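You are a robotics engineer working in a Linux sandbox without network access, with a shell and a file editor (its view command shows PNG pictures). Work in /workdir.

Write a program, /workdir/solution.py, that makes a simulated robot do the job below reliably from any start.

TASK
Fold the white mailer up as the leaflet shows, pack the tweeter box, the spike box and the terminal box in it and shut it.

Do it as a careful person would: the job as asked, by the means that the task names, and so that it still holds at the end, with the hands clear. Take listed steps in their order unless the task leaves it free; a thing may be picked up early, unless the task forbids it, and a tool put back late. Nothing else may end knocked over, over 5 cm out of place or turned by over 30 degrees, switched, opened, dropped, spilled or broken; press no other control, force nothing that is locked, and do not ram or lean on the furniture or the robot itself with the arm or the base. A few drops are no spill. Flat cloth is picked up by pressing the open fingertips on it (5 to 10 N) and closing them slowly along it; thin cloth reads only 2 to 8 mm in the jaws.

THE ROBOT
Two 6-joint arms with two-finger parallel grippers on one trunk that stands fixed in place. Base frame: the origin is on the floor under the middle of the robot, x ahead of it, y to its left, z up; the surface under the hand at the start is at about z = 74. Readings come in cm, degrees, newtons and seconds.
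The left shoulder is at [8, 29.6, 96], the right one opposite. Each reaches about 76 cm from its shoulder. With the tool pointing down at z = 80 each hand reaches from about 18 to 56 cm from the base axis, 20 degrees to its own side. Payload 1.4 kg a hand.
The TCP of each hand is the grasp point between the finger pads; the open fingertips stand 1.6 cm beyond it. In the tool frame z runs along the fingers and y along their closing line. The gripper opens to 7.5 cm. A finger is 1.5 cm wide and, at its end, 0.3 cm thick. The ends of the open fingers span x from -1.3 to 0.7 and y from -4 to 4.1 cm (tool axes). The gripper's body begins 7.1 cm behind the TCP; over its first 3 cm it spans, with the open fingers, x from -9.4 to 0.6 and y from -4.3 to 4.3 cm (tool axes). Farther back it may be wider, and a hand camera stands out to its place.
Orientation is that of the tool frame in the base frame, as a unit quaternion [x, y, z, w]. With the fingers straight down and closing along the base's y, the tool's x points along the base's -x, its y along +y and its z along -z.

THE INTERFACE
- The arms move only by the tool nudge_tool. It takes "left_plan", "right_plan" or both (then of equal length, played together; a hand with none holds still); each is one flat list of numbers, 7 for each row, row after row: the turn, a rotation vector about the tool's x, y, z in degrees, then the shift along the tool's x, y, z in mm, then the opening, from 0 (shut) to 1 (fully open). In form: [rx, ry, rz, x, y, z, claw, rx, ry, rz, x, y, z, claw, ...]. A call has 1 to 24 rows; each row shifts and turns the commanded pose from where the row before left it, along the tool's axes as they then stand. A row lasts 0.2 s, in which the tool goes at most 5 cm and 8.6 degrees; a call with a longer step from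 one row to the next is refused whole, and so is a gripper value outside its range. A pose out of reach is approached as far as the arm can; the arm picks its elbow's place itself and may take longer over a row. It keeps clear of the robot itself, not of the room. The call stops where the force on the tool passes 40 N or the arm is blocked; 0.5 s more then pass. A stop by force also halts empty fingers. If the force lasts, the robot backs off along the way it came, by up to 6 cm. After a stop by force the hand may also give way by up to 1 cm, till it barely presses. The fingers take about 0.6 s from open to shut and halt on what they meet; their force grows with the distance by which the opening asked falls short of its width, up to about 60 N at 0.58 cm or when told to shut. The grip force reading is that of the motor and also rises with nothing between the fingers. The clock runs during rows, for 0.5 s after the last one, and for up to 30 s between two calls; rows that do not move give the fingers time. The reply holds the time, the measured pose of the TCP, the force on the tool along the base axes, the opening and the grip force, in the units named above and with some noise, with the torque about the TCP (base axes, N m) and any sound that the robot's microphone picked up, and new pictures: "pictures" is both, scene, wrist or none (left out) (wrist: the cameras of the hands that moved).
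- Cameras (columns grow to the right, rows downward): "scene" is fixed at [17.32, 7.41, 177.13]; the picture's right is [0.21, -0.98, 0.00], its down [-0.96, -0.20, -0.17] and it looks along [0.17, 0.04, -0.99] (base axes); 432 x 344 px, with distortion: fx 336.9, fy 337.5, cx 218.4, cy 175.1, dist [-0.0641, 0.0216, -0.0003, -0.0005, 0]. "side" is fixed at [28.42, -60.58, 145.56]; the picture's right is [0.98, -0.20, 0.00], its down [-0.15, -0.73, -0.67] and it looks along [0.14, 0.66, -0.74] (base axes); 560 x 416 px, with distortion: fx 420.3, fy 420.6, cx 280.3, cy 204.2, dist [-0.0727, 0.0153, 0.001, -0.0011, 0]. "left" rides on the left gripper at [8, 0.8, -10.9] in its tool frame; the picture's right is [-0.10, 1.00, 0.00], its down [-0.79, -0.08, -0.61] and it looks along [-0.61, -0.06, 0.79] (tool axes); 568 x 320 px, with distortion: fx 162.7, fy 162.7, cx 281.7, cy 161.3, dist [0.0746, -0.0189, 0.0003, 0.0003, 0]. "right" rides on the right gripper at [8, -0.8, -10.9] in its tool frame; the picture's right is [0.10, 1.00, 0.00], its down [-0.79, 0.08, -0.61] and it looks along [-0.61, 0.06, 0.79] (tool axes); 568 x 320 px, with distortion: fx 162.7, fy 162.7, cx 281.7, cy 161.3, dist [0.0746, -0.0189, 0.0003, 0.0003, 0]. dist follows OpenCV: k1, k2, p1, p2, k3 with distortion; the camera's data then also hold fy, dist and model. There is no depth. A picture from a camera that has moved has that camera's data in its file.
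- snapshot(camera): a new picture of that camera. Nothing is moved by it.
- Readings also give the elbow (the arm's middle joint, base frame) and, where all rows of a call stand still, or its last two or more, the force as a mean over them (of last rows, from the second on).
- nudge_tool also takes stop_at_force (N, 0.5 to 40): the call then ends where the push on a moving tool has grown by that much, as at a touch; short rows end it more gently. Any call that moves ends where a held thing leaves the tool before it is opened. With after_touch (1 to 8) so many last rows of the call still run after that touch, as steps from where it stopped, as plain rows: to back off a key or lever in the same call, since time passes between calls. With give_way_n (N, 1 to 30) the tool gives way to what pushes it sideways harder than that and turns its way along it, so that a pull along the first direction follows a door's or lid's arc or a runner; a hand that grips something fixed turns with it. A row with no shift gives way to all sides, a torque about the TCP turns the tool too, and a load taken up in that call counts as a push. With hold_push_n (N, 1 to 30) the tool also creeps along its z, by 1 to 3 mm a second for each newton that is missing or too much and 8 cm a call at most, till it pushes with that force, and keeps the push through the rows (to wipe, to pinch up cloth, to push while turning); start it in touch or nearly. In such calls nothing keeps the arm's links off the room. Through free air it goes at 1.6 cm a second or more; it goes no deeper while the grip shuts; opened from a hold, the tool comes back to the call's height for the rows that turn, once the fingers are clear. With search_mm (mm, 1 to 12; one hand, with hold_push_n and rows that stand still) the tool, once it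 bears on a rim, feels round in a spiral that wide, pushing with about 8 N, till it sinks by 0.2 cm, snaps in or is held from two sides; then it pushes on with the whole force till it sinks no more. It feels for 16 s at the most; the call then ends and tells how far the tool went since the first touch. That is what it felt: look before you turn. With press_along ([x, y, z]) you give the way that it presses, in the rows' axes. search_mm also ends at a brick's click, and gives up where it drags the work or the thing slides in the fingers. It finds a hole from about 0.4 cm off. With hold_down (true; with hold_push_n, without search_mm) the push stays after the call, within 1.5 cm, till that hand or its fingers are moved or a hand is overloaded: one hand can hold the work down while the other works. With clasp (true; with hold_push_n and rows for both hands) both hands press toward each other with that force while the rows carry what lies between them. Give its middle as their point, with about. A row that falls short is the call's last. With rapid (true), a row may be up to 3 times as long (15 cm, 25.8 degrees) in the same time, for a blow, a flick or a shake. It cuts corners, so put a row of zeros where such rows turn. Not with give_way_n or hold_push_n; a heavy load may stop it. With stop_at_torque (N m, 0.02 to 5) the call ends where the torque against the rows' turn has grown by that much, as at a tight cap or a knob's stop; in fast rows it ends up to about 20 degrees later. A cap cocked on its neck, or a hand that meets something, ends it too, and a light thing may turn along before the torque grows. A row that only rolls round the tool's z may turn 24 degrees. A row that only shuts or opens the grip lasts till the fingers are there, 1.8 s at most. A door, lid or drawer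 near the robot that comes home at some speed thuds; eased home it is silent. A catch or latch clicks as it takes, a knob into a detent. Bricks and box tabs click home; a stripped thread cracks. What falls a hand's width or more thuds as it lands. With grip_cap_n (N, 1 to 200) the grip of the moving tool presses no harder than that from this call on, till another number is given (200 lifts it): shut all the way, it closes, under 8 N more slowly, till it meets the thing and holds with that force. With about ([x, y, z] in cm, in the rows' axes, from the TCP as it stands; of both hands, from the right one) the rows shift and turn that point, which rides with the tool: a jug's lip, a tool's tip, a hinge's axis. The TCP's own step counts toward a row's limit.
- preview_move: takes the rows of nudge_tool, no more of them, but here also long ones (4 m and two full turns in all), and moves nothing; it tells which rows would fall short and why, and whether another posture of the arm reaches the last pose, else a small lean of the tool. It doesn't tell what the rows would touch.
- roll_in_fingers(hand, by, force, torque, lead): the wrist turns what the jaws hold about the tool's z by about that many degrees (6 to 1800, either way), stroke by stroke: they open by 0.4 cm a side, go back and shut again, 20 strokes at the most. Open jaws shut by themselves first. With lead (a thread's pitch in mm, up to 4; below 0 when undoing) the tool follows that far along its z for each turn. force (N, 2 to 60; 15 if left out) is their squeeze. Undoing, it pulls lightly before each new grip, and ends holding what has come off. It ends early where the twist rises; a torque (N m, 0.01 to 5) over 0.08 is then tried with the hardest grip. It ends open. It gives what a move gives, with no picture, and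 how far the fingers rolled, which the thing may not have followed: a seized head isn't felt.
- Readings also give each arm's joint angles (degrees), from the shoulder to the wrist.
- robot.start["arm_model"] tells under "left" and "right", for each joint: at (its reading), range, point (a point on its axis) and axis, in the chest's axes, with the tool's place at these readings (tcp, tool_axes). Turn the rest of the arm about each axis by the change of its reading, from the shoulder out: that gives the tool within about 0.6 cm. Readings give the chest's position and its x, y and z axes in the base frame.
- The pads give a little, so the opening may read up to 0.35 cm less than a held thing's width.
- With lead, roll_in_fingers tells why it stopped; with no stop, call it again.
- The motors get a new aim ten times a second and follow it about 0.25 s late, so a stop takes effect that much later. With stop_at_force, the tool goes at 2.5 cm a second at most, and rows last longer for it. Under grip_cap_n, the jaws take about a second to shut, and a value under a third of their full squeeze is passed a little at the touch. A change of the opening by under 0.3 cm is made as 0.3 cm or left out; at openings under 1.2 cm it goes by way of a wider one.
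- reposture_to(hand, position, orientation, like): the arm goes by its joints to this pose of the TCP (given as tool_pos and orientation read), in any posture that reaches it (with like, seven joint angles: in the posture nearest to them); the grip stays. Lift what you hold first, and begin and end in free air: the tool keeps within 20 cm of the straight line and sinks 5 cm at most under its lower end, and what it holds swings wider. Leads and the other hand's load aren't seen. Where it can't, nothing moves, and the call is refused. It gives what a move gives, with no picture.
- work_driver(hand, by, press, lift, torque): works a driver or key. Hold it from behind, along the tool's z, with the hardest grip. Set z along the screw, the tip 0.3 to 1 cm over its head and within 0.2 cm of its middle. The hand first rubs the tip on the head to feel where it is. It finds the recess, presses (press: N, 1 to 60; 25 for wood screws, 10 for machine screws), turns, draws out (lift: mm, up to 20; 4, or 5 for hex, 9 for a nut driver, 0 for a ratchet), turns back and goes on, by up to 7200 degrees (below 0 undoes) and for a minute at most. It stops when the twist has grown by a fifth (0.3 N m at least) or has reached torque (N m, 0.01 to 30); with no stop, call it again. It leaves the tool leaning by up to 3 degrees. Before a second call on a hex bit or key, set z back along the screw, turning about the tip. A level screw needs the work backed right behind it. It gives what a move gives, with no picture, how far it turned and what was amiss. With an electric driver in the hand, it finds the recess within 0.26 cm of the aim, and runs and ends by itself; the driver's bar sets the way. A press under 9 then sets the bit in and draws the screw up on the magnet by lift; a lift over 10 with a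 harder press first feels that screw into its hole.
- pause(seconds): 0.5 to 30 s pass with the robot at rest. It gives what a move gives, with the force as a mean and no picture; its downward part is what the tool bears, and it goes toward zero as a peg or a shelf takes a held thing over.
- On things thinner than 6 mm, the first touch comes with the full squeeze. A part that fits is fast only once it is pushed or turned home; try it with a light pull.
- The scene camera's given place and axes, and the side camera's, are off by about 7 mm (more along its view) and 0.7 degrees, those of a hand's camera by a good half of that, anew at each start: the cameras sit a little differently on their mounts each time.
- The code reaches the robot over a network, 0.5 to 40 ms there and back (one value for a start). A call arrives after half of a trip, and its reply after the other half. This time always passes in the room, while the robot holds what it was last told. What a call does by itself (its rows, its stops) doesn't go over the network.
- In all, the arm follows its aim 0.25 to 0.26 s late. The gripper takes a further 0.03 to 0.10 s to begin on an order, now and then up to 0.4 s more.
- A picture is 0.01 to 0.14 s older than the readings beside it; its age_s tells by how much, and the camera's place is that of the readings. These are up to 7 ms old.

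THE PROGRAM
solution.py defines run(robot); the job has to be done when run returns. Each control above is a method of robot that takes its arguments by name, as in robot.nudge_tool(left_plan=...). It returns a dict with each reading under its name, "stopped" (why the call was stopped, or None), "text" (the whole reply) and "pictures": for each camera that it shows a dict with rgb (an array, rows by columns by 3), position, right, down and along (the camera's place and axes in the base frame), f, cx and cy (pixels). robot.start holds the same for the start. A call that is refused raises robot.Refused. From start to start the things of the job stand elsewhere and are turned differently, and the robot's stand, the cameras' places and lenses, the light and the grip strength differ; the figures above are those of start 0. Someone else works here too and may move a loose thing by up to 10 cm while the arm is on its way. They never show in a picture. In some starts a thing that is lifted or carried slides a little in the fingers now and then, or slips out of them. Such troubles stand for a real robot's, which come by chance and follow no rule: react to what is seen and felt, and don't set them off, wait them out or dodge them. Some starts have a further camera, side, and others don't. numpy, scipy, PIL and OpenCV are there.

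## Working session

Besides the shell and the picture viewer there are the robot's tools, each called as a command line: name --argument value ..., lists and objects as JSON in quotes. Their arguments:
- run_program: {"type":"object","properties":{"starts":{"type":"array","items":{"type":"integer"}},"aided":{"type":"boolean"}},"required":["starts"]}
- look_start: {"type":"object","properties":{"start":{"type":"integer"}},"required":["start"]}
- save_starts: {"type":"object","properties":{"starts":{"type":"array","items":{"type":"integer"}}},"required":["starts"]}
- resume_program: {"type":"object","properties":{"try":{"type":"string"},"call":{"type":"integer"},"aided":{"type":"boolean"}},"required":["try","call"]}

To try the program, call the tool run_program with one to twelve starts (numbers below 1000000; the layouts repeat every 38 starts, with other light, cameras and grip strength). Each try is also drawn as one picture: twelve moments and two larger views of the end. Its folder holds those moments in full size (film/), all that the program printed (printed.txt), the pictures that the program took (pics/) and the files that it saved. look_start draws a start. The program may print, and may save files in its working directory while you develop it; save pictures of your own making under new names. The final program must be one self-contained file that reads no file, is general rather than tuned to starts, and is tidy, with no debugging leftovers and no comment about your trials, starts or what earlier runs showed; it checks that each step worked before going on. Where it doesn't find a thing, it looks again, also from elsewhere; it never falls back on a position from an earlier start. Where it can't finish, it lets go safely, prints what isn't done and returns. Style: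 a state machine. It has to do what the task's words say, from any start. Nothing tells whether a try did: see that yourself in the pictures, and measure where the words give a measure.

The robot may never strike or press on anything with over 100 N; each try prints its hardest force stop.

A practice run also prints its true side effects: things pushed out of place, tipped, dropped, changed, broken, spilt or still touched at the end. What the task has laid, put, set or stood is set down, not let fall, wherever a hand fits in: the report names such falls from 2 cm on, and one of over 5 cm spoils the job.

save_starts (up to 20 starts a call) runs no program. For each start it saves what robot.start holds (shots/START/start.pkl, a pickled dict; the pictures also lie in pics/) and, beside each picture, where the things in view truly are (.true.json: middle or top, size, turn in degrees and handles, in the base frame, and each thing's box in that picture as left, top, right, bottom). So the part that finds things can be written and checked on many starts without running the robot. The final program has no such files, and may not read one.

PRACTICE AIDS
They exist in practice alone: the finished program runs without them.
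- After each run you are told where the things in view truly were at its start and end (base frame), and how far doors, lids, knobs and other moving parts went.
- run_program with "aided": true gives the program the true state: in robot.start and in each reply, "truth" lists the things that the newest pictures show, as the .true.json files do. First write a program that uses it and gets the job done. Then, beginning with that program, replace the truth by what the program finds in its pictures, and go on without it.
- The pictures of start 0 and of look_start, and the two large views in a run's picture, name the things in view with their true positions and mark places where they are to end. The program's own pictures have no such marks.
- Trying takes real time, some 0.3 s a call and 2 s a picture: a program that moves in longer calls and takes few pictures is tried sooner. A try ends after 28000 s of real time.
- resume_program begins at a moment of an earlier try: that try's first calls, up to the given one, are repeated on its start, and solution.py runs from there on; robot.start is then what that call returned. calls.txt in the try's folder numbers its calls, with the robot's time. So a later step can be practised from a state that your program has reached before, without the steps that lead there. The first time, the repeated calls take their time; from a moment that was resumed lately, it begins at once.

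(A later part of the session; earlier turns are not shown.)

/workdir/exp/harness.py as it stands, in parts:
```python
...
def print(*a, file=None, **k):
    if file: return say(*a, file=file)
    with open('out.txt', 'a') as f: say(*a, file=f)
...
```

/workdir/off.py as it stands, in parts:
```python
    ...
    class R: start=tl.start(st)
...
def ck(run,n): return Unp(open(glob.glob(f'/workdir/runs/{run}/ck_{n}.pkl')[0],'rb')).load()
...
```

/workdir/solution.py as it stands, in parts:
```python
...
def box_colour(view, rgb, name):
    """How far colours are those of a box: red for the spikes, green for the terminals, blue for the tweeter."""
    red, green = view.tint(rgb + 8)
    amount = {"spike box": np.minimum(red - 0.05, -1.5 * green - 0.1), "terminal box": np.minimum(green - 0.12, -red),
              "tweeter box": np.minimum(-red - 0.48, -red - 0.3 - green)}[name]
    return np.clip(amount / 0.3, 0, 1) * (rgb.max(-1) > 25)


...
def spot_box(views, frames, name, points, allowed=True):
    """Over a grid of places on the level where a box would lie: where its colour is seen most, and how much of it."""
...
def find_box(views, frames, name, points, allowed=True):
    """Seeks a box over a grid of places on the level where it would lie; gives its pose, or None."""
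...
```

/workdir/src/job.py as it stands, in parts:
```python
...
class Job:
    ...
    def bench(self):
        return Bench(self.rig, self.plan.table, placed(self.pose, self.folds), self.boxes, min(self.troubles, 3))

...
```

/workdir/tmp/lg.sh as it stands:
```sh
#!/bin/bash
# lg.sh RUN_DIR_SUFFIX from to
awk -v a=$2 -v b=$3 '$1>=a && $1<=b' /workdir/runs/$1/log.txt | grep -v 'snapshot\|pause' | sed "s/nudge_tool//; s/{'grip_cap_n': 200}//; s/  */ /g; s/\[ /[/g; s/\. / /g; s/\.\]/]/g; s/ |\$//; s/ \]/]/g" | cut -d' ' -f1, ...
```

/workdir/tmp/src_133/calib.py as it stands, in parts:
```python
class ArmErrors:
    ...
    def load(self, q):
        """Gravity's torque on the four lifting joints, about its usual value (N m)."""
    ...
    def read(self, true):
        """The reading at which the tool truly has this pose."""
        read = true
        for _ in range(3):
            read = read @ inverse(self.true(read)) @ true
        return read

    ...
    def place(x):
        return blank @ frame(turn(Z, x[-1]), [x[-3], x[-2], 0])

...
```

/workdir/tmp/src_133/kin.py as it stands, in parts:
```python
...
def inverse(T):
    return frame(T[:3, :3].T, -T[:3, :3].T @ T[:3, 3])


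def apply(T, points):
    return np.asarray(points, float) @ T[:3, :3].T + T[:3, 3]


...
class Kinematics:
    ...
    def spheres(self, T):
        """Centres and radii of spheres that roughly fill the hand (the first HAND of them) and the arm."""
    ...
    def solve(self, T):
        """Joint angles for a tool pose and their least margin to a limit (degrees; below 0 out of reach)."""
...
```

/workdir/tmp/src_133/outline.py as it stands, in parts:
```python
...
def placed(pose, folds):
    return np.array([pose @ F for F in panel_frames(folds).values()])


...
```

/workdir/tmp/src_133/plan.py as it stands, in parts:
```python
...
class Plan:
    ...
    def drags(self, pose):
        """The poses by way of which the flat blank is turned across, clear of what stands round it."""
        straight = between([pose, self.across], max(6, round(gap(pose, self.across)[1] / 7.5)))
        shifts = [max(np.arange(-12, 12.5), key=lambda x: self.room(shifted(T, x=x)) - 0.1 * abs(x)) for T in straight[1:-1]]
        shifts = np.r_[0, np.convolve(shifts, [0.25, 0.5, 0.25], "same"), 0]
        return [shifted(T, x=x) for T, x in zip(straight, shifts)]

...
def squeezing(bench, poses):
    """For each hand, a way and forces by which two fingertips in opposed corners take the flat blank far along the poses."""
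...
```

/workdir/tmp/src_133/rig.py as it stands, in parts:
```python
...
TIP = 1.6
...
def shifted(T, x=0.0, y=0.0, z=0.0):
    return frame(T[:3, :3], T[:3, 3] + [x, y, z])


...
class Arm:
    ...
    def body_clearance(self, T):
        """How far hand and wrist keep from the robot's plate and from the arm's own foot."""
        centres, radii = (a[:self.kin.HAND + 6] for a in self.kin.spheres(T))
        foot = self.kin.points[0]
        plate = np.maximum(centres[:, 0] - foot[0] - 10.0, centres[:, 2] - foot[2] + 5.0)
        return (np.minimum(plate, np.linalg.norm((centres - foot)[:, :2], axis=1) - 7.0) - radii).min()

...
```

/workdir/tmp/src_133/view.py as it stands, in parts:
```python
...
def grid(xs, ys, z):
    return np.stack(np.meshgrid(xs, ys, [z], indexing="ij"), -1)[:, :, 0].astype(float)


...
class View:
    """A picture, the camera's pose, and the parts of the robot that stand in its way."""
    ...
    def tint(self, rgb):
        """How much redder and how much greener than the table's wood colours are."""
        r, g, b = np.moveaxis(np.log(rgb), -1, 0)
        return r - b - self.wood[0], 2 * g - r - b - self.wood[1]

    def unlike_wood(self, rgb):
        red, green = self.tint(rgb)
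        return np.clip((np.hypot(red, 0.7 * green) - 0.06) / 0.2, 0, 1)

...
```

```bash
cd /workdir; tmp/lg.sh 142_start92 154 172; echo; tmp/lg.sh 142_start92 451 490 | cut -c1-200; sed -n '509,512p' runs/142_start92/calls.txt | cut -c1-300; grep -c . runs/142_start92/calls.txt; ls runs/142_start92/pics | grep png | tail -32 | tr '\n' ' '; grep -h "SLIP\|held thing" runs/1[0-4]*/out.txt | wc -l; grep -B1 -A1 "not in the fingers" runs/*/out.txt | cut -c1-150 | head -60
```

```text
155 l [29.1 27.7 80.1] z [13 20] aim [29 27.8 79.8] F [2 -1 0] g 7.5 | 
160 l [27.2 28 75.4] z [13 20] aim [27.2 27.9 75.4] F [-1 1 1] g 7.5 | 
161 l [27.1 27.9 74.8] z [13 20] aim [27.2 27.7 74.8] F [0 -0 1] g 7.5 | 
162 {'grip_cap_n': 25} l [27 27.9 74.5] z [13 20] aim [27.2 27.7 74.8] F [0 -1 -1] g 5.5 | 
163 l [27.1 27.8 78.2] z [13 20] aim [27.2 27.7 78.3] F [1 -0 -2] g 5.5 | 
164 l [41.6 45.8 77.4] z [21 9] aim [42 46 77.5] F [-2 -1 -0] g 5.5 | 
165 l [41.6 45.9 75.3] z [21 9] aim [42 46 75.3] F [0 0 -1] g 5.5 | 
166 l [42.2 46 74.7] z [21 9] aim [42.4 46.1 74.7] F [0 -1 -0] g 5.5 | 
167 l [42.1 46.1 74.7] z [21 9] aim [42.2 46.1 74.8] F [1 0 1] g 5.5 | 
168 l [42 46.1 74.6] z [21 9] aim [42.2 46.1 74.8] F [1 1 -0] g 7.5 | 
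169 l [41.9 46 80.5] z [21 9] aim [42 46.1 80.6] F [0 -0 -1] g 7.5 | 
170 l [35.4 29 93.3] z [10 -0] aim [35.3 29 93.4] F [1 0 -0] g 0.0 | 

453 r [31 -43.3 79.4] z [21 -11] aim [31.2 -43.2 79.6] F [0 -1 2] g 7.5 | 
458 r [30.9 -43.3 75.2] z [21 -11] aim [31 -43.1 75.2] F [-0 0 1] g 7.5 | 
459 r [31 -43 74.6] z [21 -11] aim [31.1 -43 74.6] F [-1 -0 1] g 7.5 | 
460 {'grip_cap_n': 25} r [31 -42.9 74.5] z [21 -11] aim [31.1 -43 74.6] F [0 -1 0] g 4.5 | 
461 r [30.9 -42.9 78] z [21 -11] aim [31.1 -43 78.1] F [0 -1 -2] g 4.5 | 
462 r [37 -31 79.6] z [23 -4] aim [38.2 -24.5 80] F [-0 -0 1] g 0.9 | 
463 l [34 29.1 100.1] z [9 -0] aim [34.1 29.1 100.3] F [0 -0 0] g 7.5 | 
464 r [34.2 -30.6 93.5] z [23 -3] aim [34.2 -30.6 93.5] F [0 0 -1] g 2.5 | 
465 l [35.5 29.1 93.9] z [11 0] aim [35.3 29 93.4] F [0 1 -0] g 0.0 | r [35.3 -29 93.8] z [11 -0] aim [35.3 -29 93.4] F [-2 -1 -1] g 0.0 | 
466 reposture_to {'hand': 'left', 'position': [35.43710181533645, 29.03556038913082, 94.76572346980187], 'like': [1.2, 3.9, 0.0, 105.0, 58.9, 89.8, 2.3], 'orientation': [-0.010328377768125768, 0.99547
467 reposture_to {'hand': 'right', 'position': [35.00370378618172, -28.94720222782891, 94.86475691111337], 'like': [0.8, 6.2, 0.0, 103.3, 62.4, 89.7, 4.4], 'orientation': [0.025950826774373718, 0.9976
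472 r [28.3 -4.1 19.4] z [-0 9] aim [28.4 -4 19.4] F [-0 -2 -0] g 7.5 | 
474 l [-29.6 -4.1 19.2] z [-0 10] aim [-29.6 -4 19.4] F [-1 -2 -1] g 7.5 | 
477 r [34.5 -38.9 79.6] z [22 -8] aim [34.6 -38.8 79.6] F [-0 -1 1] g 7.5 | 
482 r [34.3 -39 75.1] z [22 -8] aim [34.3 -38.9 75.2] F [-0 0 1] g 7.5 | 
483 r [34.2 -38.8 74.6] z [22 -8] aim [34.3 -38.9 74.7] F [-0 -0 2] g 7.5 | 
484 {'grip_cap_n': 25} r [34.3 -38.9 74.6] z [22 -8] aim [34.3 -38.9 74.7] F [-0 -0 -0] g 4.5 | 
485 r [34.1 -38.8 78.1] z [22 -8] aim [34.3 -38.9 78.2] F [-0 1 -3] g 4.5 | 
486 r [38 -24.6 79.7] z [23 -0] aim [38.3 -24.5 80] F [-1 -0 0] g 4.5 | 
487 r [5.1 -0.5 10.9] z [16 24] aim [5.2 -0.1 11.1] F [3 -2 -0] g 4.5 | 
488 r [5.2 0.2 4.5] z [16 24] aim [5.2 0.4 4.6] F [-0 0 -0] g 4.5 | 
489 r [5.2 0.4 3.9] z [17 24] aim [5.2 0.6 4.1] F [1 -1 -0] g 4.5 | 
490 r [5.1 0.2 2.3] z [16 24] aim [5.2 0.4 2.4] F [1 -1 0] g 4.5 | 
509 756.1 s nudge_tool
510 757.8 s nudge_tool
511 758.6 s nudge_tool
512 762.4 s nudge_tool
564
457_left.png 458_right.png 467_right.png 469_right.png 487_scene.png 488_left.png 489_right.png 496_right.png 498_right.png 510_scene.png 511_left.png 512_right.png 520_right.png 522_right.png 538_scene.png 539_left.png 540_right.png 545_left.png 547_left.png 558_scene.png 559_left.png 560_right.png 566_left.png 568_left.png 580_scene.png 581_left.png 582_right.png 588_left.png 590_left.png 601_scene.png 602_left.png 603_right.png 169
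runs/084_start2/out.txt-  >>113 left hand out of reach, : row 1 (row 1: the arm would meet the robot's body; short by 2.7 cm and 0.0 degrees)
runs/084_start2/out.txt:park: the tweeter box is not in the fingers
runs/084_start2/out.txt-#136 park tweeter left (32.0 44.0 28)
--
runs/084_start2/out.txt-  >>144 left hand out of reach, : row 1 (row 1: the arm would meet the robot's body; short by 2.6 cm and 0.0 degrees)
runs/084_start2/out.txt:park: the tweeter box is not in the fingers
runs/084_start2/out.txt-#167 park tweeter left (32.0 44.0 28)
--
runs/084_start2/out.txt-  >>175 left hand out of reach, : row 1 (row 1: the arm would meet the robot's body; short by 2.5 cm and 0.0 degrees)
runs/084_start2/out.txt:park: the tweeter box is not in the fingers
runs/084_start2/out.txt-#198 park tweeter left (32.0 44.0 28)
--
runs/084_start2/out.txt-  >>206 left hand out of reach, : row 1 (row 1: the arm would meet the robot's body; short by 2.6 cm and 0.0 degrees)
runs/084_start2/out.txt:park: the tweeter box is not in the fingers
runs/084_start2/out.txt-GIVE UP park failed again and again
--
runs/084_start9/out.txt-  >>174 stopped in row 8 (left hand): the held thing left the tool; the commanded pose is now the measured one
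runs/084_start9/out.txt:park: the tweeter box is not in the fingers
runs/084_start9/out.txt-    tw now (34.3 33.9 34)
--
runs/088_start0/out.txt-  >>123 row 4 (right): the held thing left the tool
runs/088_start0/out.txt:park: the terminal box is not in the fingers
runs/088_start0/out.txt-#149 park terminal right (61.0 -25.0 5)
--
runs/088_start2/out.txt-  >>116 left out of reach, : row 1 (row 1: the arm would meet the robot's body; short by 3.0 cm and 1.0 degrees)
runs/088_start2/out.txt:park: the tweeter box is not in the fingers
runs/088_start2/out.txt-#142 park tweeter left (32.0 44.0 -62)
--
runs/088_start2/out.txt-  >>150 left out of reach, : row 1 (row 1: the arm would meet the robot's body; short by 3.0 cm and 1.0 degrees)
runs/088_start2/out.txt:park: the tweeter box is not in the fingers
runs/088_start2/out.txt-#176 park tweeter left (32.0 44.0 -62)
--
runs/088_start2/out.txt-  >>184 left out of reach, : row 1 (row 1: the arm would meet the robot's body; short by 3.0 cm and 1.0 degrees)
runs/088_start2/out.txt:park: the tweeter box is not in the fingers
runs/088_start2/out.txt-GIVE UP park failed again and again
--
runs/091_start2/out.txt-  >>111 left out of reach, : row 1 (row 1: the arm would meet the robot's body; short by 2.9 cm and 1.0 degrees)
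runs/091_start2/out.txt:park: the tweeter box is not in the fingers
runs/091_start2/out.txt-  >>114 left out of reach, : row 1 (row 1: the arm would meet the robot's body; short by 0.4 cm and 1.0 degrees)
--
runs/091_start2/out.txt-  >>472 right out of reach, : row 1 (row 1: the arm would meet the robot's body; short by 2.6 cm and 1.0 degrees)
runs/091_start2/out.txt:pack: the terminal box is not in the fingers
runs/091_start2/out.txt-#484 pack terminal 
--
runs/091_start2/out.txt-  >>494 right out of reach, : row 1 (row 1: the arm would meet the robot's body; short by 2.2 cm and 1.0 degrees)
runs/091_start2/out.txt:pack: the terminal box is not in the fingers
runs/091_start2/out.txt-#518 park terminal right (33.0 -38.0 -17)
--
runs/091_start4/out.txt-  >>126 left out of reach, : row 1 (row 1: the arm would meet the robot's body; short by 3.1 cm and 1.0 degrees)
runs/091_start4/out.txt:park: the terminal box is not in the fingers
runs/091_start4/out.txt-#147 park terminal left (41.0 49.0 28)
--
runs/091_start6/out.txt-#108 park terminal right (55.0 -36.0 -7)
runs/091_start6/out.txt:park: the terminal box is not in the fingers
runs/091_start6/out.txt-    te now (41.9 -36.3 -70)
--
runs/098_start21/out.txt-#85 park spike right (34.0 -2.0 45)
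runs/098_start21/out.txt:park: the spike box is not in the fingers
runs/098_start21/out.txt-    sp now (29.9 -10.2 -37)
--
```

```bash
cd /workdir; python3 - <<'P'
import cv2,numpy as np
d='runs/142_start87/pics/'
ims=[cv2.imread(d+n+'.png') for n in ('465_right','491_right','456_right')]+[cv2.resize(cv2.imread(d+'454_scene.png'),(402,320))]
ims[3]=np.pad(ims[3],((0,0),(0,568-402),(0,0)))
cv2.imwrite('tmp/a.png',np.vstack([np.hstack(ims[:2]),np.hstack(ims[2:])]))
P
cat src/view.py src/eyes.py
```

```text
TABLE = 74.0
ROBOT_PLATE = np.array([[-12.0, -47.0, 83.5], [17.0, 47.0, 89.5]])


def grid(xs, ys, z):
    return np.stack(np.meshgrid(xs, ys, [z], indexing="ij"), -1)[:, :, 0].astype(float)


def level(x, y, yaw):
    return frame(turn(Z, yaw), [x, y, TABLE])


def yaw_of(T):
    return math.degrees(math.atan2(T[1, 0], T[0, 0]))


def crosses_block(eye, points, block):
    """Whether the lines from the eye to the points pass through a block (its lowest and highest corner)."""
    ray = points - eye
    t = (np.asarray(block)[:, None] - eye) / np.where(np.abs(ray) < 1e-9, 1e-9, ray)
    return np.maximum(t.min(0).max(-1), 0.0) < np.minimum(t.max(0).min(-1), 1.0)


def gripper_blocks(opening):
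    inner, wide = opening / 2 - 0.2, max(4.8, opening / 2 + 3.1)
    fingers = [[(back, s * inner, z0), (0.7, s * (inner + thick), z1)]
               for s in (-1, 1) for back, thick, z0, z1 in ((-2.2, 1.3, 0.3, 1.9), (-4.0, 2.2, -1.3, 0.3), (-8.5, 3.1, -6, -1.3))]
    return fingers + [[(-9.4, -wide, -9.2), (0.9, wide, -4.6)], [(-7.6, -3.4, -17), (-1.0, 3.4, -9)]]


class View:
    """A picture, the camera's pose, and the parts of the robot that stand in its way."""

    def __init__(self, picture):
        self.focal = np.array([picture["f"], picture.get("fy", picture["f"])], float)
        self.centre = np.array([picture["cx"], picture["cy"]], float)
        self.lens = np.array(picture.get("dist", np.zeros(5)), float)
        axes = np.array([picture["right"], picture["down"], picture["along"]], float).T
        self.given = self.pose = frame(Rot.from_matrix(axes).as_matrix(), picture["position"])
        self.rgb = np.asarray(picture["rgb"], np.float32) + 4
        self.size = np.array(self.rgb.shape[1::-1])
        self.blocks, self.spheres = [(np.eye(4), ROBOT_PLATE)], []
        self.wood = np.array([0.37, 0.03])

    def project(self, points, pose=None):
        pose = self.pose if pose is None else pose
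        p = (points - pose[:3, 3]) @ pose[:3, :3]
        x, y = (p[..., k] / np.maximum(p[..., 2], 0.5) for k in (0, 1))
        k1, k2, p1, p2, k3 = self.lens
        r = np.minimum(x * x + y * y, 4.2)
        scale = 1 + r * (k1 + r * (k2 + r * k3))
        return np.stack([x * scale + 2 * p1 * x * y + p2 * (r + 2 * x * x),
                         y * scale + 2 * p2 * x * y + p1 * (r + 2 * y * y)], -1) * self.focal + self.centre

    def sees(self, points):
        """Which points lie in the picture and are not hidden by the robot."""
        shape, points, eye = points.shape[:-1], points.reshape(-1, 3), self.pose[:3, 3]
        pixels, ray = self.project(points), points - eye
        seen = (ray @ self.pose[:3, 2] > 1) & (pixels > 1).all(1) & (pixels < self.size - 2).all(1)
        for T, block in self.blocks:
            seen &= ~crosses_block(apply(inverse(T), eye), apply(inverse(T), points), block)
        for centres, radii in self.spheres:
            v, length = centres - eye, np.linalg.norm(ray, axis=1, keepdims=True)
            along = ray @ v.T / length
            seen &= ~(((v * v).sum(1) - along ** 2 < radii ** 2) & (along > 0) & (along < length)).any(1)
        return seen.reshape(shape)

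    def looks_down_on(self, points):
        ray = self.pose[:3, 3] - points
        return ray[..., 2] > 0.3 * np.linalg.norm(ray, axis=-1)

    def sample(self, pixels, image=None):
        image = self.rgb if image is None else image
        flat = pixels.reshape(-1, pixels.shape[-2], 2).astype(np.float32)
        values = cv2.remap(image, flat, None, cv2.INTER_LINEAR, borderMode=cv2.BORDER_REPLICATE)
        return values.reshape(pixels.shape[:-1] + image.shape[2:])

    def tint(self, rgb):
        """How much redder and how much greener than the table's wood colours are."""
        r, g, b = np.moveaxis(np.log(rgb), -1, 0)
        return r - b - self.wood[0], 2 * g - r - b - self.wood[1]

    def unlike_wood(self, rgb):
        red, green = self.tint(rgb)
        return np.clip((np.hypot(red, 0.7 * green) - 0.06) / 0.2, 0, 1)

    def balance(self):
        """Takes the colour of the wood, as this camera shows it, from the picture."""
        points = grid(np.arange(34, 59, 1.0), np.arange(-40, 56, 1.0), TABLE)
        rgb = self.sample(self.project(points))[self.sees(points)]
        red, green = self.tint(rgb[(rgb.max(1) > 60) & (rgb.max(1) < 255)])
        near = (np.abs(red) < 0.18) & (np.abs(green) < 0.12)
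        if near.sum() > 100:
            near &= red > np.percentile(red[near], 80) - 0.08
            self.wood = self.wood + [np.median(red[near]), np.median(green[near])]

    def materials(self, points):
        """Which of the points show wood, which show card, and which are seen at all."""
        rgb, seen = self.sample(self.project(points)), self.sees(points) & self.looks_down_on(points)
        red, green = self.tint(rgb)
        light = rgb.max(-1)
        glare = light > 257
        wood = seen & (light > 45) & (red > np.where(glare, -0.22, -0.12)) & (red < 0.22) & (np.abs(green) < np.where(glare, 0.25, 0.11))
        card = seen & (light > 95) & ~wood & (red < -0.17) & (red > -0.55) & (np.abs(green) < 0.14)
        return np.array([wood, card, seen], np.float32)


def mirrored(T, hand):
    """A pose given for the left hand, as it is for this hand."""
    flip = np.diag([1.0, -SIDES[hand], 1.0, 1.0])
    return flip @ T @ flip


def gazing(x, y, z, heading, lean, roll):
    return frame(turn(turn(Z, heading) @ -Y, lean) @ turn(Z, roll) @ aimed(-Z, -X), [x, y, z])


ASIDE = frame(turn(Z, 35) @ aimed(leaning(X, 15), -X), [27, 45, 101])
CALIBRATION_POSES = [gazing(*numbers) for numbers in (
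    (42, 22, 84, 150, 15, -30), (51, 18, 87, 45, 25, -30), (36, 27, 84, 30, 50, -135), (32, 23, 87, -90, 0, -135),
    (45, 6, 90, -60, 80, -135), (34, 11, 90, -15, 75, -75), (44, 33, 86, -30, 65, -60), (48, 25, 87, -75, 55, -75),
    (37, 12, 82, -105, 55, -75), (35, 23, 84, -60, 75, 30), (38, 5, 97, -45, 45, 60), (38, 12, 82, -135, 35, 45))]


class Eyes:
    """Takes pictures and knows where the cameras truly are."""

    def __init__(self, rig):
        self.rig = rig
        self.fixed = {camera: View(picture).given for camera, picture in rig.robot.start["pictures"].items() if camera not in HANDS}

    def look(self, *cameras):
        self.rig.call("pause", seconds=0.5)
        views = []
        for camera in cameras:
            view = View(self.rig.call("snapshot", camera=camera)["pictures"][camera])
            view.camera, view.arms = camera, {hand: (arm.reading, arm.opening) for hand, arm in self.rig.arms.items()}
            views.append(self.place(view))
        return views

    def place(self, view):
        """Gives a view the best known pose of its camera and of the arms."""
        view.blocks, view.spheres = view.blocks[:1], []
        view.pose = self.fixed.get(view.camera)
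        for hand, (reading, opening) in view.arms.items():
            arm = self.rig.arms[hand]
            tool = arm.errors.true(reading)
            centres, radii = arm.kin.spheres(tool)
            if hand == view.camera:
                view.pose = arm.errors.camera(reading, view.given)
                view.blocks += [(tool, block) for block in gripper_blocks(opening)]
                centres, radii = centres[arm.kin.HAND:], radii[arm.kin.HAND:]
            view.spheres.append((centres, radii + 1.0))
        view.balance()
        return view

    def calibrate(self, hand_views, fixed_views, blank):
        """Learns the arms' errors and the cameras' places from views of the flat blank; gives the blank's pose."""
        arms = [arm.errors for arm in self.rig.arms.values()]
        for reaches in ((22, 14, 8, 4, 3), (6, 3, 3)):
            for errors in arms:
                errors.views = []
            for view in hand_views:
                information, share = fit_camera(self.place(view), blank, reaches)
                if share > 0.45:
                    self.rig.arms[view.camera].errors.add_view(view.arms[view.camera][0], view.given, inverse(blank) @ view.pose, information)
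            blank, misfit = fit_arms(arms, blank)
        if misfit > 2.0 or min(len(errors.views) for errors in arms) < 6:
            raise Trouble("the hands' views of the blank do not agree")
        for view in fixed_views:
            view.pose = view.given
            fit_camera(view, blank, (16, 8, 4, 3), (0.005, 0.3))
            self.fixed[view.camera] = view.pose
        for view in hand_views + fixed_views:
            self.place(view)
        return blank
```

View /workdir/tmp/a.png

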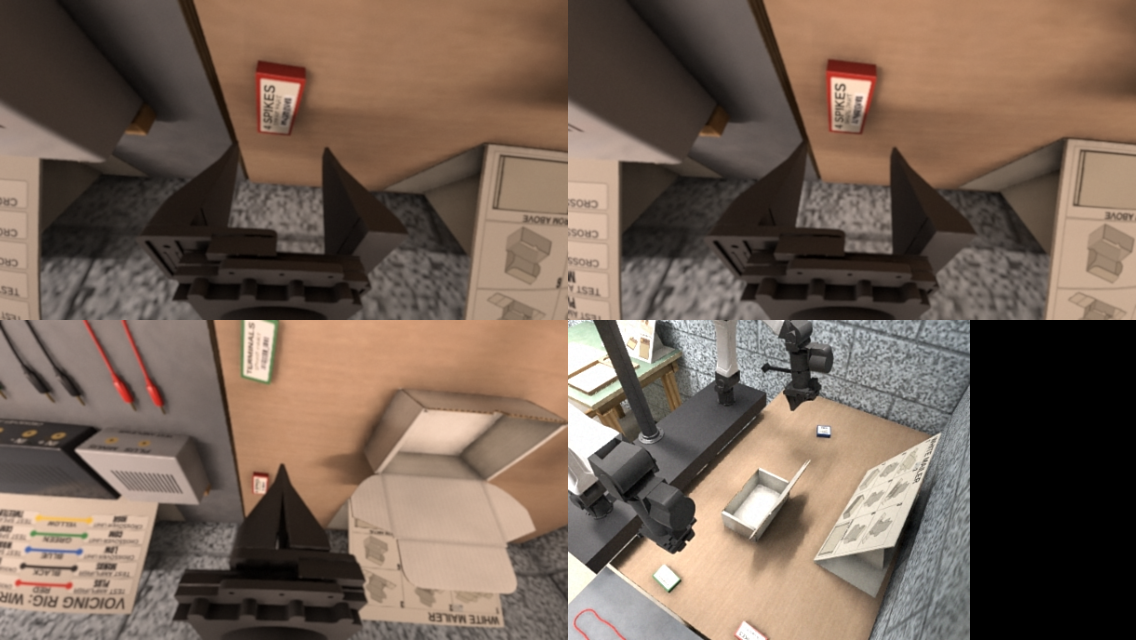

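```bash
cd /workdir; cat runs/142_start87/pics/465_right.json | head -c 900; echo; cat > tmp/b87.py <<'P'
exec(open('/workdir/off.py').read())
import json
def picview(job,run,name,opening=7.5):
    j=json.load(open(f'/workdir/runs/{run}/pics/{name}.json')); j['rgb']=cv2.imread(f'/workdir/runs/{run}/pics/{name}.png')[...,::-1]
    v=View(j); v.camera=name.split('_')[1]
    v0=View(json.load(open(f'/workdir/runs/{run}/pics/000_{v.camera}.json'))|{'rgb':j['rgb']})
    r0=ck(run,0).rig.arms[v.camera].reading
    reading=v.given@inverse(v0.given)@r0
    v.arms={v.camera:(reading,opening)}
    return job.eyes.place(v)
if __name__=='__main__':
    job=ck('142_start87',421)
    ims=[]
    for n in ('465_right','491_right'):
        v=picview(job,'142_start87',n); print(v.wood)
        name='spike box'; known=job.boxes[name]; print(known[:3,3])
        around = known[:3, 3] + grid(np.arange(-12, 12.1, 0.75), np.arange(-12, 12.1, 0.75), 0)
        fr=placed(job.pose,job.folds)
        print(spot_box([v],fr,name,around), find_box([v],fr,name,around))
        ims.append(np.hstack([box_colour(v,v.rgb,name),v.unlike_wood(v.rgb)])*255)
        for p in ((300,30),(350,120),(280,67),(222,80),(260,100)): print(p,v.rgb[p[1],p[0]],np.array(v.tint(v.rgb[p[1],p[0]]+8)))
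    cv2.imwrite('/workdir/tmp/a.png',np.vstack(ims))
P
python3 tmp/b87.py
```

```text
{"position": [46.93, -33.09, 87.81], "right": [-0.0578, 0.9976, -0.039], "down": [0.4809, 0.0621, 0.8746], "along": [0.8748, 0.0317, -0.4834], "f": 162.7, "cx": 281.7, "cy": 161.3, "fy": 162.7, "dist": [0.0746, -0.0189, 0.0003, 0.0003, 0], "model": "radial", "age_s": 0.023}
[0.37 0.03]
[ 59.23 -32.35  74.  ]
(array([ 56.98, -32.35,  74.8 ]), np.float64(0.220809389184522)) None
(300, 30) [166. 124.  96.] [ 0.14 -0.07]
(350, 120) [123.  92.  70.] [ 0.15 -0.05]
(280, 67) [89. 27. 20.] [ 0.87 -0.83]
(222, 80) [147. 109.  82.] [ 0.17 -0.05]
(260, 100) [182. 119. 102.] [ 0.18 -0.29]
[0.37 0.03]
[ 59.23 -32.35  74.  ]
(array([ 56.23, -32.35,  74.8 ]), np.float64(0.21199297214449803)) [[  0.06  -1.     0.    57.23]
 [  1.     0.06   0.   -34.57]
 [  0.     0.     1.    74.  ]
 [  0.     0.     0.     1.  ]]
(300, 30) [187. 140. 108.] [ 0.15 -0.06]
(350, 120) [137. 101.  77.] [ 0.16 -0.07]
(280, 67) [109.  36.  27.] [ 0.84 -0.78]
(222, 80) [144. 108.  83.] [ 0.14 -0.06]
(260, 100) [161.  59.  45.] [ 0.79 -0.72][ WARN:0@2.387] global loadsave.cpp:1063 imwrite_ Unsupported depth image for selected encoder is fallbacked to CV_8U.
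```

View /workdir/tmp/a.png

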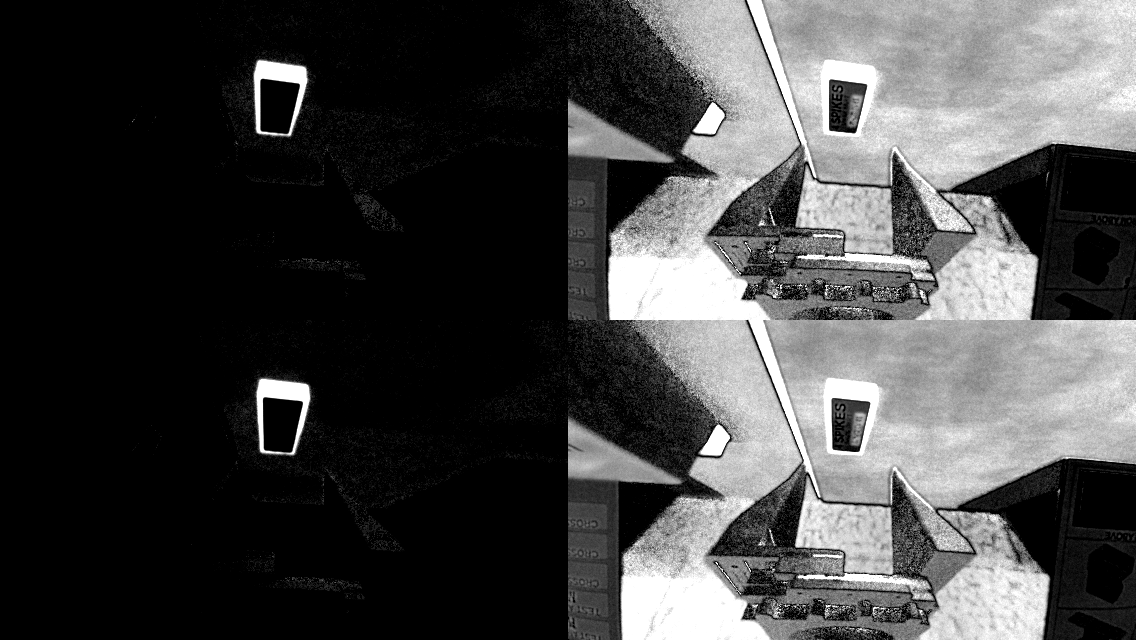

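```bash
cd /workdir; tmp/lg.sh 142_start91 202 243 | cut -c1-230; grep -A14 "^#202" runs/142_start91/out.txt | cut -c1-200; cat src/kin.py | sed -n 60,176p; sed -n 1,60p src/fold.py
```

```text
203 l [53.6 19.2 78.9] z [3 -1] aim [53.4 19.2 77.5] F [-3 -0 -1] g 0.0 | r [22.8 0.6 80.3] z [-2 -4] aim [22.5 0.7 77.6] F [-1 -2 1] g 0.0 | 
204 l [53.6 19.1 77.5] z [4 -1] aim [53.4 19.2 77.5] F [2 1 1] g 0.0 | r [22.2 0.3 77.5] z [-3 -6] aim [22.5 0.7 77.6] F [-0 -1 1] g 0.0 | 
205 reposture_to {'hand': 'right', 'position': [22.625450547411553, 0.06188545555754921, 79.18740203937912], 'like': [65.4, 40.6, 0.0, 94.3, 53.5, 88.4, -43.3], 'orientation': [0.8114667654784964, -0.5801547203928905, 0.0024323978
206 l [53.3 19.2 76.9] z [3 -1] aim [43.9 20.2 71.8] F [1 -0 1] g 0.0 | r [22.4 0.6 77.5] z [-2 -5] aim [25.3 6.9 73.5] F [-0 1 1] g 0.0 | 
207 l [53.3 19.1 76.5] z [3 -1] aim [43.9 20.2 71.8] F [-1 -0 1] g 0.0 | r [22.4 0.6 77.5] z [-2 -5] aim [25.3 6.9 73.5] F [1 1 0] g 0.0 | 
208 l [53.1 19.2 75.9] z [3 -1] aim [43.9 20.2 71.8] F [-1 1 -1] g 0.0 | r [22.4 0.6 77.5] z [-2 -5] aim [25.3 6.9 73.5] F [0 -0 -0] g 0.0 | 
209 l [53.1 19.1 75.5] z [3 -1] aim [43.9 20.2 71.8] F [-0 0 1] g 0.0 | r [22.4 0.6 77.5] z [-3 -5] aim [25.3 6.9 73.5] F [-0 0 1] g 0.0 | 
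210 l [52.9 19.3 74.8] z [3 -1] aim [43.9 20.2 71.8] F [-1 1 0] g 0.0 | r [22.4 0.6 77.5] z [-3 -5] aim [25.3 6.9 73.5] F [1 1 1] g 0.0 | 
211 l [52.7 19.2 74.3] z [2 -1] aim [43.9 20.2 71.8] F [-2 -0 0] g 0.0 | r [22.4 0.6 77.4] z [-3 -5] aim [25.3 6.9 73.5] F [0 -0 0] g 0.0 | 
212 r [22.9 1.3 92.4] z [-2 -6] aim [22.7 1.3 93.4] F [0 0 -1] g 2.5 | 
213 r [22.9 1.3 92.4] z [-2 -6] aim [22.7 1.3 93.4] F [0 -0 -0] g 2.5 | 
214 r [22.7 1.3 94] z [-2 -4] aim [22.7 1.3 93.4] F [1 -1 -0] g 2.5 | 
215 l [52.4 19.6 75.9] z [2 -1] aim [52.5 19.4 91.3] F [1 0 -1] g 2.5 | 
216 l [52.4 19.6 75.9] z [2 -1] aim [52.5 19.4 91.3] F [1 -0 -0] g 2.5 | 
217 l [52.4 19.6 75.9] z [2 -1] aim [52.5 19.4 91.3] F [1 -1 -1] g 2.5 | 
218 l [52.4 19.6 75.9] z [2 -1] aim [52.5 19.4 91.3] F [-1 -1 -2] g 2.5 | 
219 l [52.4 19.6 75.9] z [2 -1] aim [52.5 19.4 91.3] F [0 -1 -1] g 2.5 | 
220 l [52.4 19.6 76] z [2 -1] aim [52.5 19.4 91.3] F [0 0 -0] g 2.5 | 
221 l [35.3 29.1 94.2] z [11 -0] aim [35.3 29 93.4] F [0 0 -1] g 0.0 | r [35.3 -29.2 93.4] z [10 0] aim [35.3 -29 93.4] F [1 -1 0] g 0.0 | 
222 reposture_to {'hand': 'left', 'position': [34.872572026052296, 29.33149497756473, 95.30081590117048], 'like': [1.1, 2.8, 0.0, 105.4, 59.7, 89.9, 1.2], 'orientation': [-0.0056366746220276485, 0.9955237765111217, 0.0022041494248
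223 reposture_to {'hand': 'right', 'position': [35.04143765141736, -29.418442800929995, 94.99997302086234], 'like': [0.7, 6.5, 0.0, 104.1, 61.3, 89.5, 0.3], 'orientation': [-0.0029347554162360338, 0.9974254431140931, -0.0019023756
228 r [22.5 40.9 19.4] z [-9 6] aim [22.3 40.7 19.4] F [-0 1 0] g 7.5 | 
242 l [-8 -8.9 19.8] z [-9 5] aim [-8 -8.7 19.4] F [-0 -0 1] g 7.5 | 
#202 turn_blank  
  >>203 right out of reach, : row 15 (row 15: the arm would meet the robot's body; short by 2.0 cm and 1.0 degrees)
  >>204 right out of reach, : row 1 (row 1: the arm would meet the robot's body; short by 0.4 cm and 0.0 degrees)
  >>206 right out of reach, : row 1 (row 1: the arm would meet the robot's body; short by 0.5 cm and 0.0 degrees)
  >>207 right out of reach, : row 1 (row 1: the arm would meet the robot's body; short by 0.6 cm and 0.0 degrees)
  >>208 right out of reach, : row 1 (row 1: the arm would meet the robot's body; short by 0.6 cm and 0.0 degrees)
  >>209 right out of reach, : row 1 (row 1: the arm would meet the robot's body; short by 0.5 cm and 0.0 degrees)
  >>210 right out of reach, : row 1 (row 1: the arm would meet the robot's body; short by 0.6 cm and 0.0 degrees)
  >>211 right out of reach, : row 1 (row 1: the arm would meet the robot's body; short by 0.6 cm and 0.0 degrees)
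turn blank: the way is out of reach
  >>212 right out of reach, : row 13 (row 13: the arm would meet the other arm; short by 0.7 cm and 0.0 degrees)
  >>213 right out of reach, : row 1 (row 1: the arm would meet the other arm; short by 1.8 cm and 0.0 degrees)
  >>215 left out of reach, : row 7 (row 7: the arm would meet the other arm; short by 1.3 cm and 0.0 degrees)
  >>216 left out of reach, : row 1 (row 1: the arm would meet the other arm; short by 4.0 cm and 2.0 degrees)
  >>217 left out of reach, : row 1 (row 1: the arm would meet the other arm; short by 3.0 cm and 1.0 degrees)


def gap(A, B):
    """Distance (cm) and angle (degrees) between two poses."""
    cos = (np.trace(A[:3, :3].T @ B[:3, :3]) - 1) / 2
    return np.linalg.norm(A[:3, 3] - B[:3, 3]), math.degrees(math.acos(max(-1.0, min(1.0, cos))))


def aimed(z, x):
    """Tool orientation with the fingers along z and the camera's side toward x."""
    z = unit(z)
    x = unit(np.asarray(x, float) - z * (z @ np.asarray(x, float)))
    return np.column_stack([x, np.cross(z, x), z])


def wrap(degrees):
    return (degrees + 180.0) % 360.0 - 180.0


class Kinematics:
    """Forward and inverse kinematics of one arm, from the model that the robot gives."""
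    USED = [0, 1, 3, 4, 5, 6]
    HAND = 13
    STIFFNESS = np.array([75.0, 75.0, 75.0, 11.0, 11.0, 11.0])

    def __init__(self, model, chest):
        self.at = np.array(model["at"], float)[self.USED]
        self.range = np.array(model["range"], float)[self.USED]
        self.points = apply(chest, np.array(model["point"])[self.USED])
        self.axes = np.array([unit(a) for a in np.array(model["axis"])[self.USED] @ chest[:3, :3].T])
        tool = Rot.from_matrix(np.array(model["tool_axes"]).T).as_matrix()
        self.tool = chest @ frame(tool, model["tcp"])
        p, a = self.points, self.axes
        wrist = p[5] + a[5] * ((p[4] - p[5]) @ a[5])
        self.wrist_in_tool = apply(inverse(self.tool), wrist)
        out = np.cross(a[1], Z)
        self.heading = math.degrees(math.atan2(out[1], out[0]))
        self.shoulder_out = (p[1] - p[0]) @ out
        self.lengths, self.slopes = [], []
        for v in (p[2] - p[1], p[3] - p[2], wrist - p[3]):
            self.lengths.append(math.hypot(v @ out, v[2]))
            self.slopes.append(math.degrees(math.atan2(v[2], v @ out)))
        self.swing_sign = 1.0 if a[4] @ out > 0 else -1.0

    def links(self, q):
        """The motion of each link away from the model's own posture."""
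        T, out = np.eye(4), []
        for point, axis, change in zip(self.points, self.axes, q - self.at):
            T = T @ hinge(point, axis, change)
            out.append(T)
        return out

    def forward(self, q):
        return self.links(q)[-1] @ self.tool

    def loaded(self, T, force, point):
        """The command under which the soft joints let the tool rest at T while it pushes at a point with a force."""
        q = self.solve(T)[0]
        L = self.links(q)
        torque = [np.cross(link[:3, :3] @ axis, point - apply(link, at)) @ force / 100
                  for link, axis, at in zip(L, self.axes, self.points)]
        return self.forward(q + np.degrees(torque / self.STIFFNESS)) @ inverse(L[-1] @ self.tool) @ T

    def spheres(self, T):
        """Centres and radii of spheres that roughly fill the hand (the first HAND of them) and the arm."""
        L, p = self.links(self.solve(T)[0]), self.points
        wrist, swing = apply(T, self.wrist_in_tool), apply(L[3], p[4])
        shoulder, elbow, pitch = apply(L[0], p[1]), apply(L[1], p[2]), apply(L[2], p[3])
        parts = [(apply(T, [[0, 0, 0.6], [-1.2, 0, -1.6], [4, 0, -11.8]]), 1.0),
                 (apply(T, [[-2.4, 0, -4], [8.3, 0, -11.3]]), 2.4),
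                 (apply(T, [[x, y, -7.2] for x in (-7.2, -4.4, -1.6) for y in (-2.2, 2.2)]), 2.3),
                 (apply(T, [[-4.4, 0, -10.5], [-4.4, 0, -13.5]]), 3.0),
                 (np.linspace(wrist, wrist + 1.45 * (swing - wrist), 3), 4.3), (np.linspace(pitch, swing, 3), 4.5),
                 (np.linspace(elbow, pitch, 8), 3.3), (np.linspace(shoulder, elbow, 7), 4.7)]
        return np.vstack([c for c, _ in parts]), np.concatenate([[r] * len(c) for c, r in parts])

    def eased(self, T, margin=3.0):
        """The pose turned about its point by as little as keeps the wrist's joints off their limits."""
        place, x = T[:3, 3] + T[:3, 2], T[:3, 0]
        for _ in range(8):
            q = self.solve(T)[0]
            held = np.r_[q[:3], np.clip(q, self.range[:, 0] + margin, self.range[:, 1] - margin)[3:]]
            if np.abs(held - q).max() < 0.3:
                break
            R = (self.forward(held) @ inverse(self.forward(q)) @ T)[:3, :3]
            R = aimed(R[:, 2], x) if held[5] == q[5] else R
            T, x = frame(R, place - R[:, 2]), R[:, 0]
        return T

    def solve(self, T):
        """Joint angles for a tool pose and their least margin to a limit (degrees; below 0 out of reach)."""
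        wrist = apply(T, self.wrist_in_tool)
        d = wrist - self.points[0]
        heading = math.atan2(d[1], d[0])
        out = np.array([math.cos(heading), math.sin(heading), 0.0])
        side = np.array([-out[1], out[0], 0.0])
        z = T[:3, 2]
        slope = math.atan2(z[2], z @ out)
        if slope > math.pi / 2:
            slope -= 2 * math.pi
        a, b, c = self.lengths
        r = d @ out - self.shoulder_out - c * math.cos(slope)
        h = wrist[2] - self.points[1][2] - c * math.sin(slope)
        reach = math.hypot(r, h)
        spare = a + b - 0.8 - reach
        reach = min(max(reach, 3.0), a + b)
        base = math.atan2(h, r)
        upper = base + math.acos(min(1.0, (a * a + reach * reach - b * b) / (2 * a * reach)))
        fore = base - math.acos(min(1.0, (b * b + reach * reach - a * a) / (2 * b * reach)))
        d1, d2, d3 = (s0 - math.degrees(s) for s0, s in zip(self.slopes, (upper, fore, slope)))
        q = self.at.copy()
        q[0] += wrap(math.degrees(heading) - self.heading) * self.axes[0][2]
        q[1:4] += d1, d2 - d1, d3 - d2
        q[4] = 90.0 + self.swing_sign * math.degrees(math.asin(max(-1.0, min(1.0, z @ side))))
        swing_axis = np.cross(out * math.cos(slope) + Z * math.sin(slope), side)
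        q[5] = math.degrees(math.atan2(-swing_axis @ T[:3, 1], -swing_axis @ T[:3, 0])) * self.swing_sign
        return q, min((q - self.range[:, 0]).min(), (self.range[:, 1] - q).min(), 5 * spare)


HAND_AT = {side_sign: hand for hand, side_sign in SIDES.items()}
PALM = (0.3, 0.0, -7.1)
REST = frame(aimed(leaning(X, 10), -X), [35, 29, 95])


def cos_sin(degrees):
    return math.cos(math.radians(degrees)), math.sin(math.radians(degrees))


def rest(rig, *hands, by_way_of=()):
    """Takes hands, shut, to where they are clear of the mailer and their cameras see it."""
    rig.travel({hand: [*by_way_of, inverse(rig.work) @ mirrored(REST, hand)] for hand in hands}, 0)


def lift_off(rig, hand, height):
    here = rig.pose(hand)
    rig.move({hand: [here, shifted(here, z=height)]}, step=2)


def let_go(rig, hand):
    """Stops pushing, opens, draws the fingers back and lifts them."""
    here = rig.pose(hand)
    back = shifted(here, *-7 * here[:3, 2])
    up = shifted(back, z=np.clip(REST[2, 3] - back[2, 3], 0, 10))
    rig.move({hand: [here, *[rig.arms[hand].opening + 2.5] * 4, back, up]}, step=2, grip_cap_n=200)


def hold(rig, hand, T, force):
    """Sets shut fingers down at a pose and leaves them pushing there with a force."""
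    rig.move({hand: shifted(T, z=0.8)}, step=1.5)
    rig.settle(hand, shifted(T, z=0.8), 1, 0.3)
    lag = rig.lag(hand)
    rig.move({hand: [shifted(T, *lag - 0.4 * Z), shifted(rig.pushing(hand, T, force), *lag)]}, step=0.6)


def hold_base(rig, hand, x, y, R, force, by_way_of=(), z=CARD):
    T = standing([x, y, z], R)
    rig.travel({hand: [*by_way_of, shifted(T, z=4)]}, 0)
    hold(rig, hand, T, force)


class Crease:
    """A fold line through a point, and the flap that turns up about it."""

    def __init__(self, x, y, out, length):
        self.point, self.out, self.length = np.array([x, y, CARD / 2]), out, length

    def along(self, angle):
        return np.dot(cos_sin(angle), [self.out, Z])

    def ahead(self, angle):
        return self.along(angle + 90)

    def at(self, angle, radius, off):
        return self.point + self.along(angle) * radius + self.ahead(angle) * off


def pry(rig, hand, crease, camera_side, press, lift, top, give, tilt=7.0, opening=JAWS):
```

```bash
cd /workdir; cat > tmp/b91.py <<'P'
exec(open('/workdir/off.py').read())
job=ck('142_start91',202); job.rig.work=np.eye(4)
for c in (0,1,2):
  job.troubles=c
  b=job.bench(); poses=job.plan.drags(job.pose)
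  W=squeezing(b,poses)
  for h,(way,f) in W.items():
    arm=job.rig.arms[h]
    print(h,len(way),len(poses))
    if c==0:
      for T in [shifted(way[0],z=8),shifted(way[0],z=3.5)]+way[:5]:
        r=arm.errors.read(T); C,R=arm.kin.spheres(r)
        k=np.argmin(np.maximum(C[:19,0]-18,C[:19,2]-91)-R[:19])
        print('  ',apply(T,[0,0,TIP]),T[:3,0],T[:3,2],'%.1f'%arm.body_clearance(r),arm.kin.solve(r)[0].round(),k,C[k],R[k])
print(arm.kin.points[0])
P
python3 tmp/b91.py; grep -h "robot's body\|OOR\|out of reach" runs/1[0-4]*/out.txt | sed 's/>>[0-9]*//; s/row [0-9]*//g; s/short by.*//' | sort | uniq -c | sort -rn | head
```

```text
left 18 21
   [53.41 19.15 82.02] [ 0.22  0.97 -0.  ] [ 0.06 -0.01 -1.  ] 29.8 [ 18.  49.  67.  59.  90. -85.] 16 [ 50.29  15.47 107.77] 4.5
   [53.41 19.15 77.52] [ 0.22  0.97 -0.  ] [ 0.06 -0.01 -1.  ] 29.8 [ 18.  53.  72.  51.  90. -85.] 16 [ 50.28  15.44 103.26] 4.5
   [53.41 19.15 74.02] [ 0.22  0.97 -0.  ] [ 0.06 -0.01 -1.  ] 29.8 [ 18.  56.  74.  45.  90. -84.] 16 [50.27 15.42 99.74] 4.5
   [49.71 20.03 74.02] [0.22 0.97 0.  ] [-0.05  0.01 -1.  ] 27.9 [ 18.  54.  77.  50.  89. -84.] 5 [46.17 13.35 83.02] 2.3
   [49.41 21.18 74.02] [0.2  0.98 0.  ] [-0.06  0.01 -1.  ] 27.8 [ 17.  54.  78.  50.  89. -84.] 5 [46.12 14.43 83.03] 2.3
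   [48.6  22.25 74.02] [0.18 0.98 0.  ] [-0.08  0.01 -1.  ] 27.3 [ 16.  53.  81.  50.  89. -84.] 5 [45.59 15.43 83.04] 2.3
   [47.01 23.21 74.03] [0.16 0.99 0.  ] [-0.1   0.02 -0.99] 26.0 [ 15.  51.  84.  50.  89. -84.] 5 [44.34 16.32 83.07] 2.3
right 18 21
   [22.46  0.7  82.08] [ 0.3  -0.95  0.07] [-0.05 -0.09 -1.  ] 1.7 [ 65.  36.  91.  61.  89. -43.] 6 [19.01  7.05 90.95] 2.3
   [22.46  0.7  77.58] [ 0.3  -0.95  0.07] [-0.05 -0.09 -1.  ] 0.7 [ 65.  40.  94.  53.  89. -43.] 6 [18.96  7.14 86.43] 2.3
   [22.46  0.7  74.08] [ 0.3  -0.95  0.07] [-0.05 -0.09 -1.  ] 0.6 [ 65.  45.  96.  47.  89. -43.] 6 [18.92  7.2  82.92] 2.3
   [22.88  2.45 74.08] [ 0.31 -0.95  0.07] [-0.05 -0.09 -1.  ] 1.0 [ 66.  48.  90.  50.  89. -43.] 6 [19.27  8.91 82.96] 2.3
   [24.9   0.25 74.08] [ 0.24 -0.97  0.07] [-0.05 -0.08 -1.  ] 3.5 [ 62.  47.  93.  48.  89. -43.] 6 [21.82  7.02 82.89] 2.3
   [26.81 -1.68 74.08] [ 0.17 -0.98  0.07] [-0.06 -0.08 -1.  ] 6.0 [ 57.  46.  94.  47.  89. -43.] 6 [24.26  5.33 82.83] 2.3
   [28.34 -3.34 74.08] [ 0.1  -0.99  0.07] [-0.06 -0.08 -1.  ] 7.9 [ 54.  45.  95.  47.  89. -43.] 6 [26.25  3.84 82.78] 2.3
left 18 21
right 18 21
left 18 21
right 18 21
[  6.01 -30.01  91.9 ]
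     51    right out of reach, :  (: the arm would meet the robot's body; 
     49    left out of reach, :  (: the arm would meet the other arm; 
     23    right out of reach, :  (: the arm would meet the other arm; 
     10    right out of reach, :  (: joint 4 at its end ; 
      7    left out of reach, :  (: the arm would meet the robot's body; 
      6    left out of reach, :  (: joint 4 at its end ; 
      5 reopen: the way is out of reach
      3 turn blank: the way is out of reach
      2    right out of reach, :  (: the arm can't take that pose from this posture; 
```

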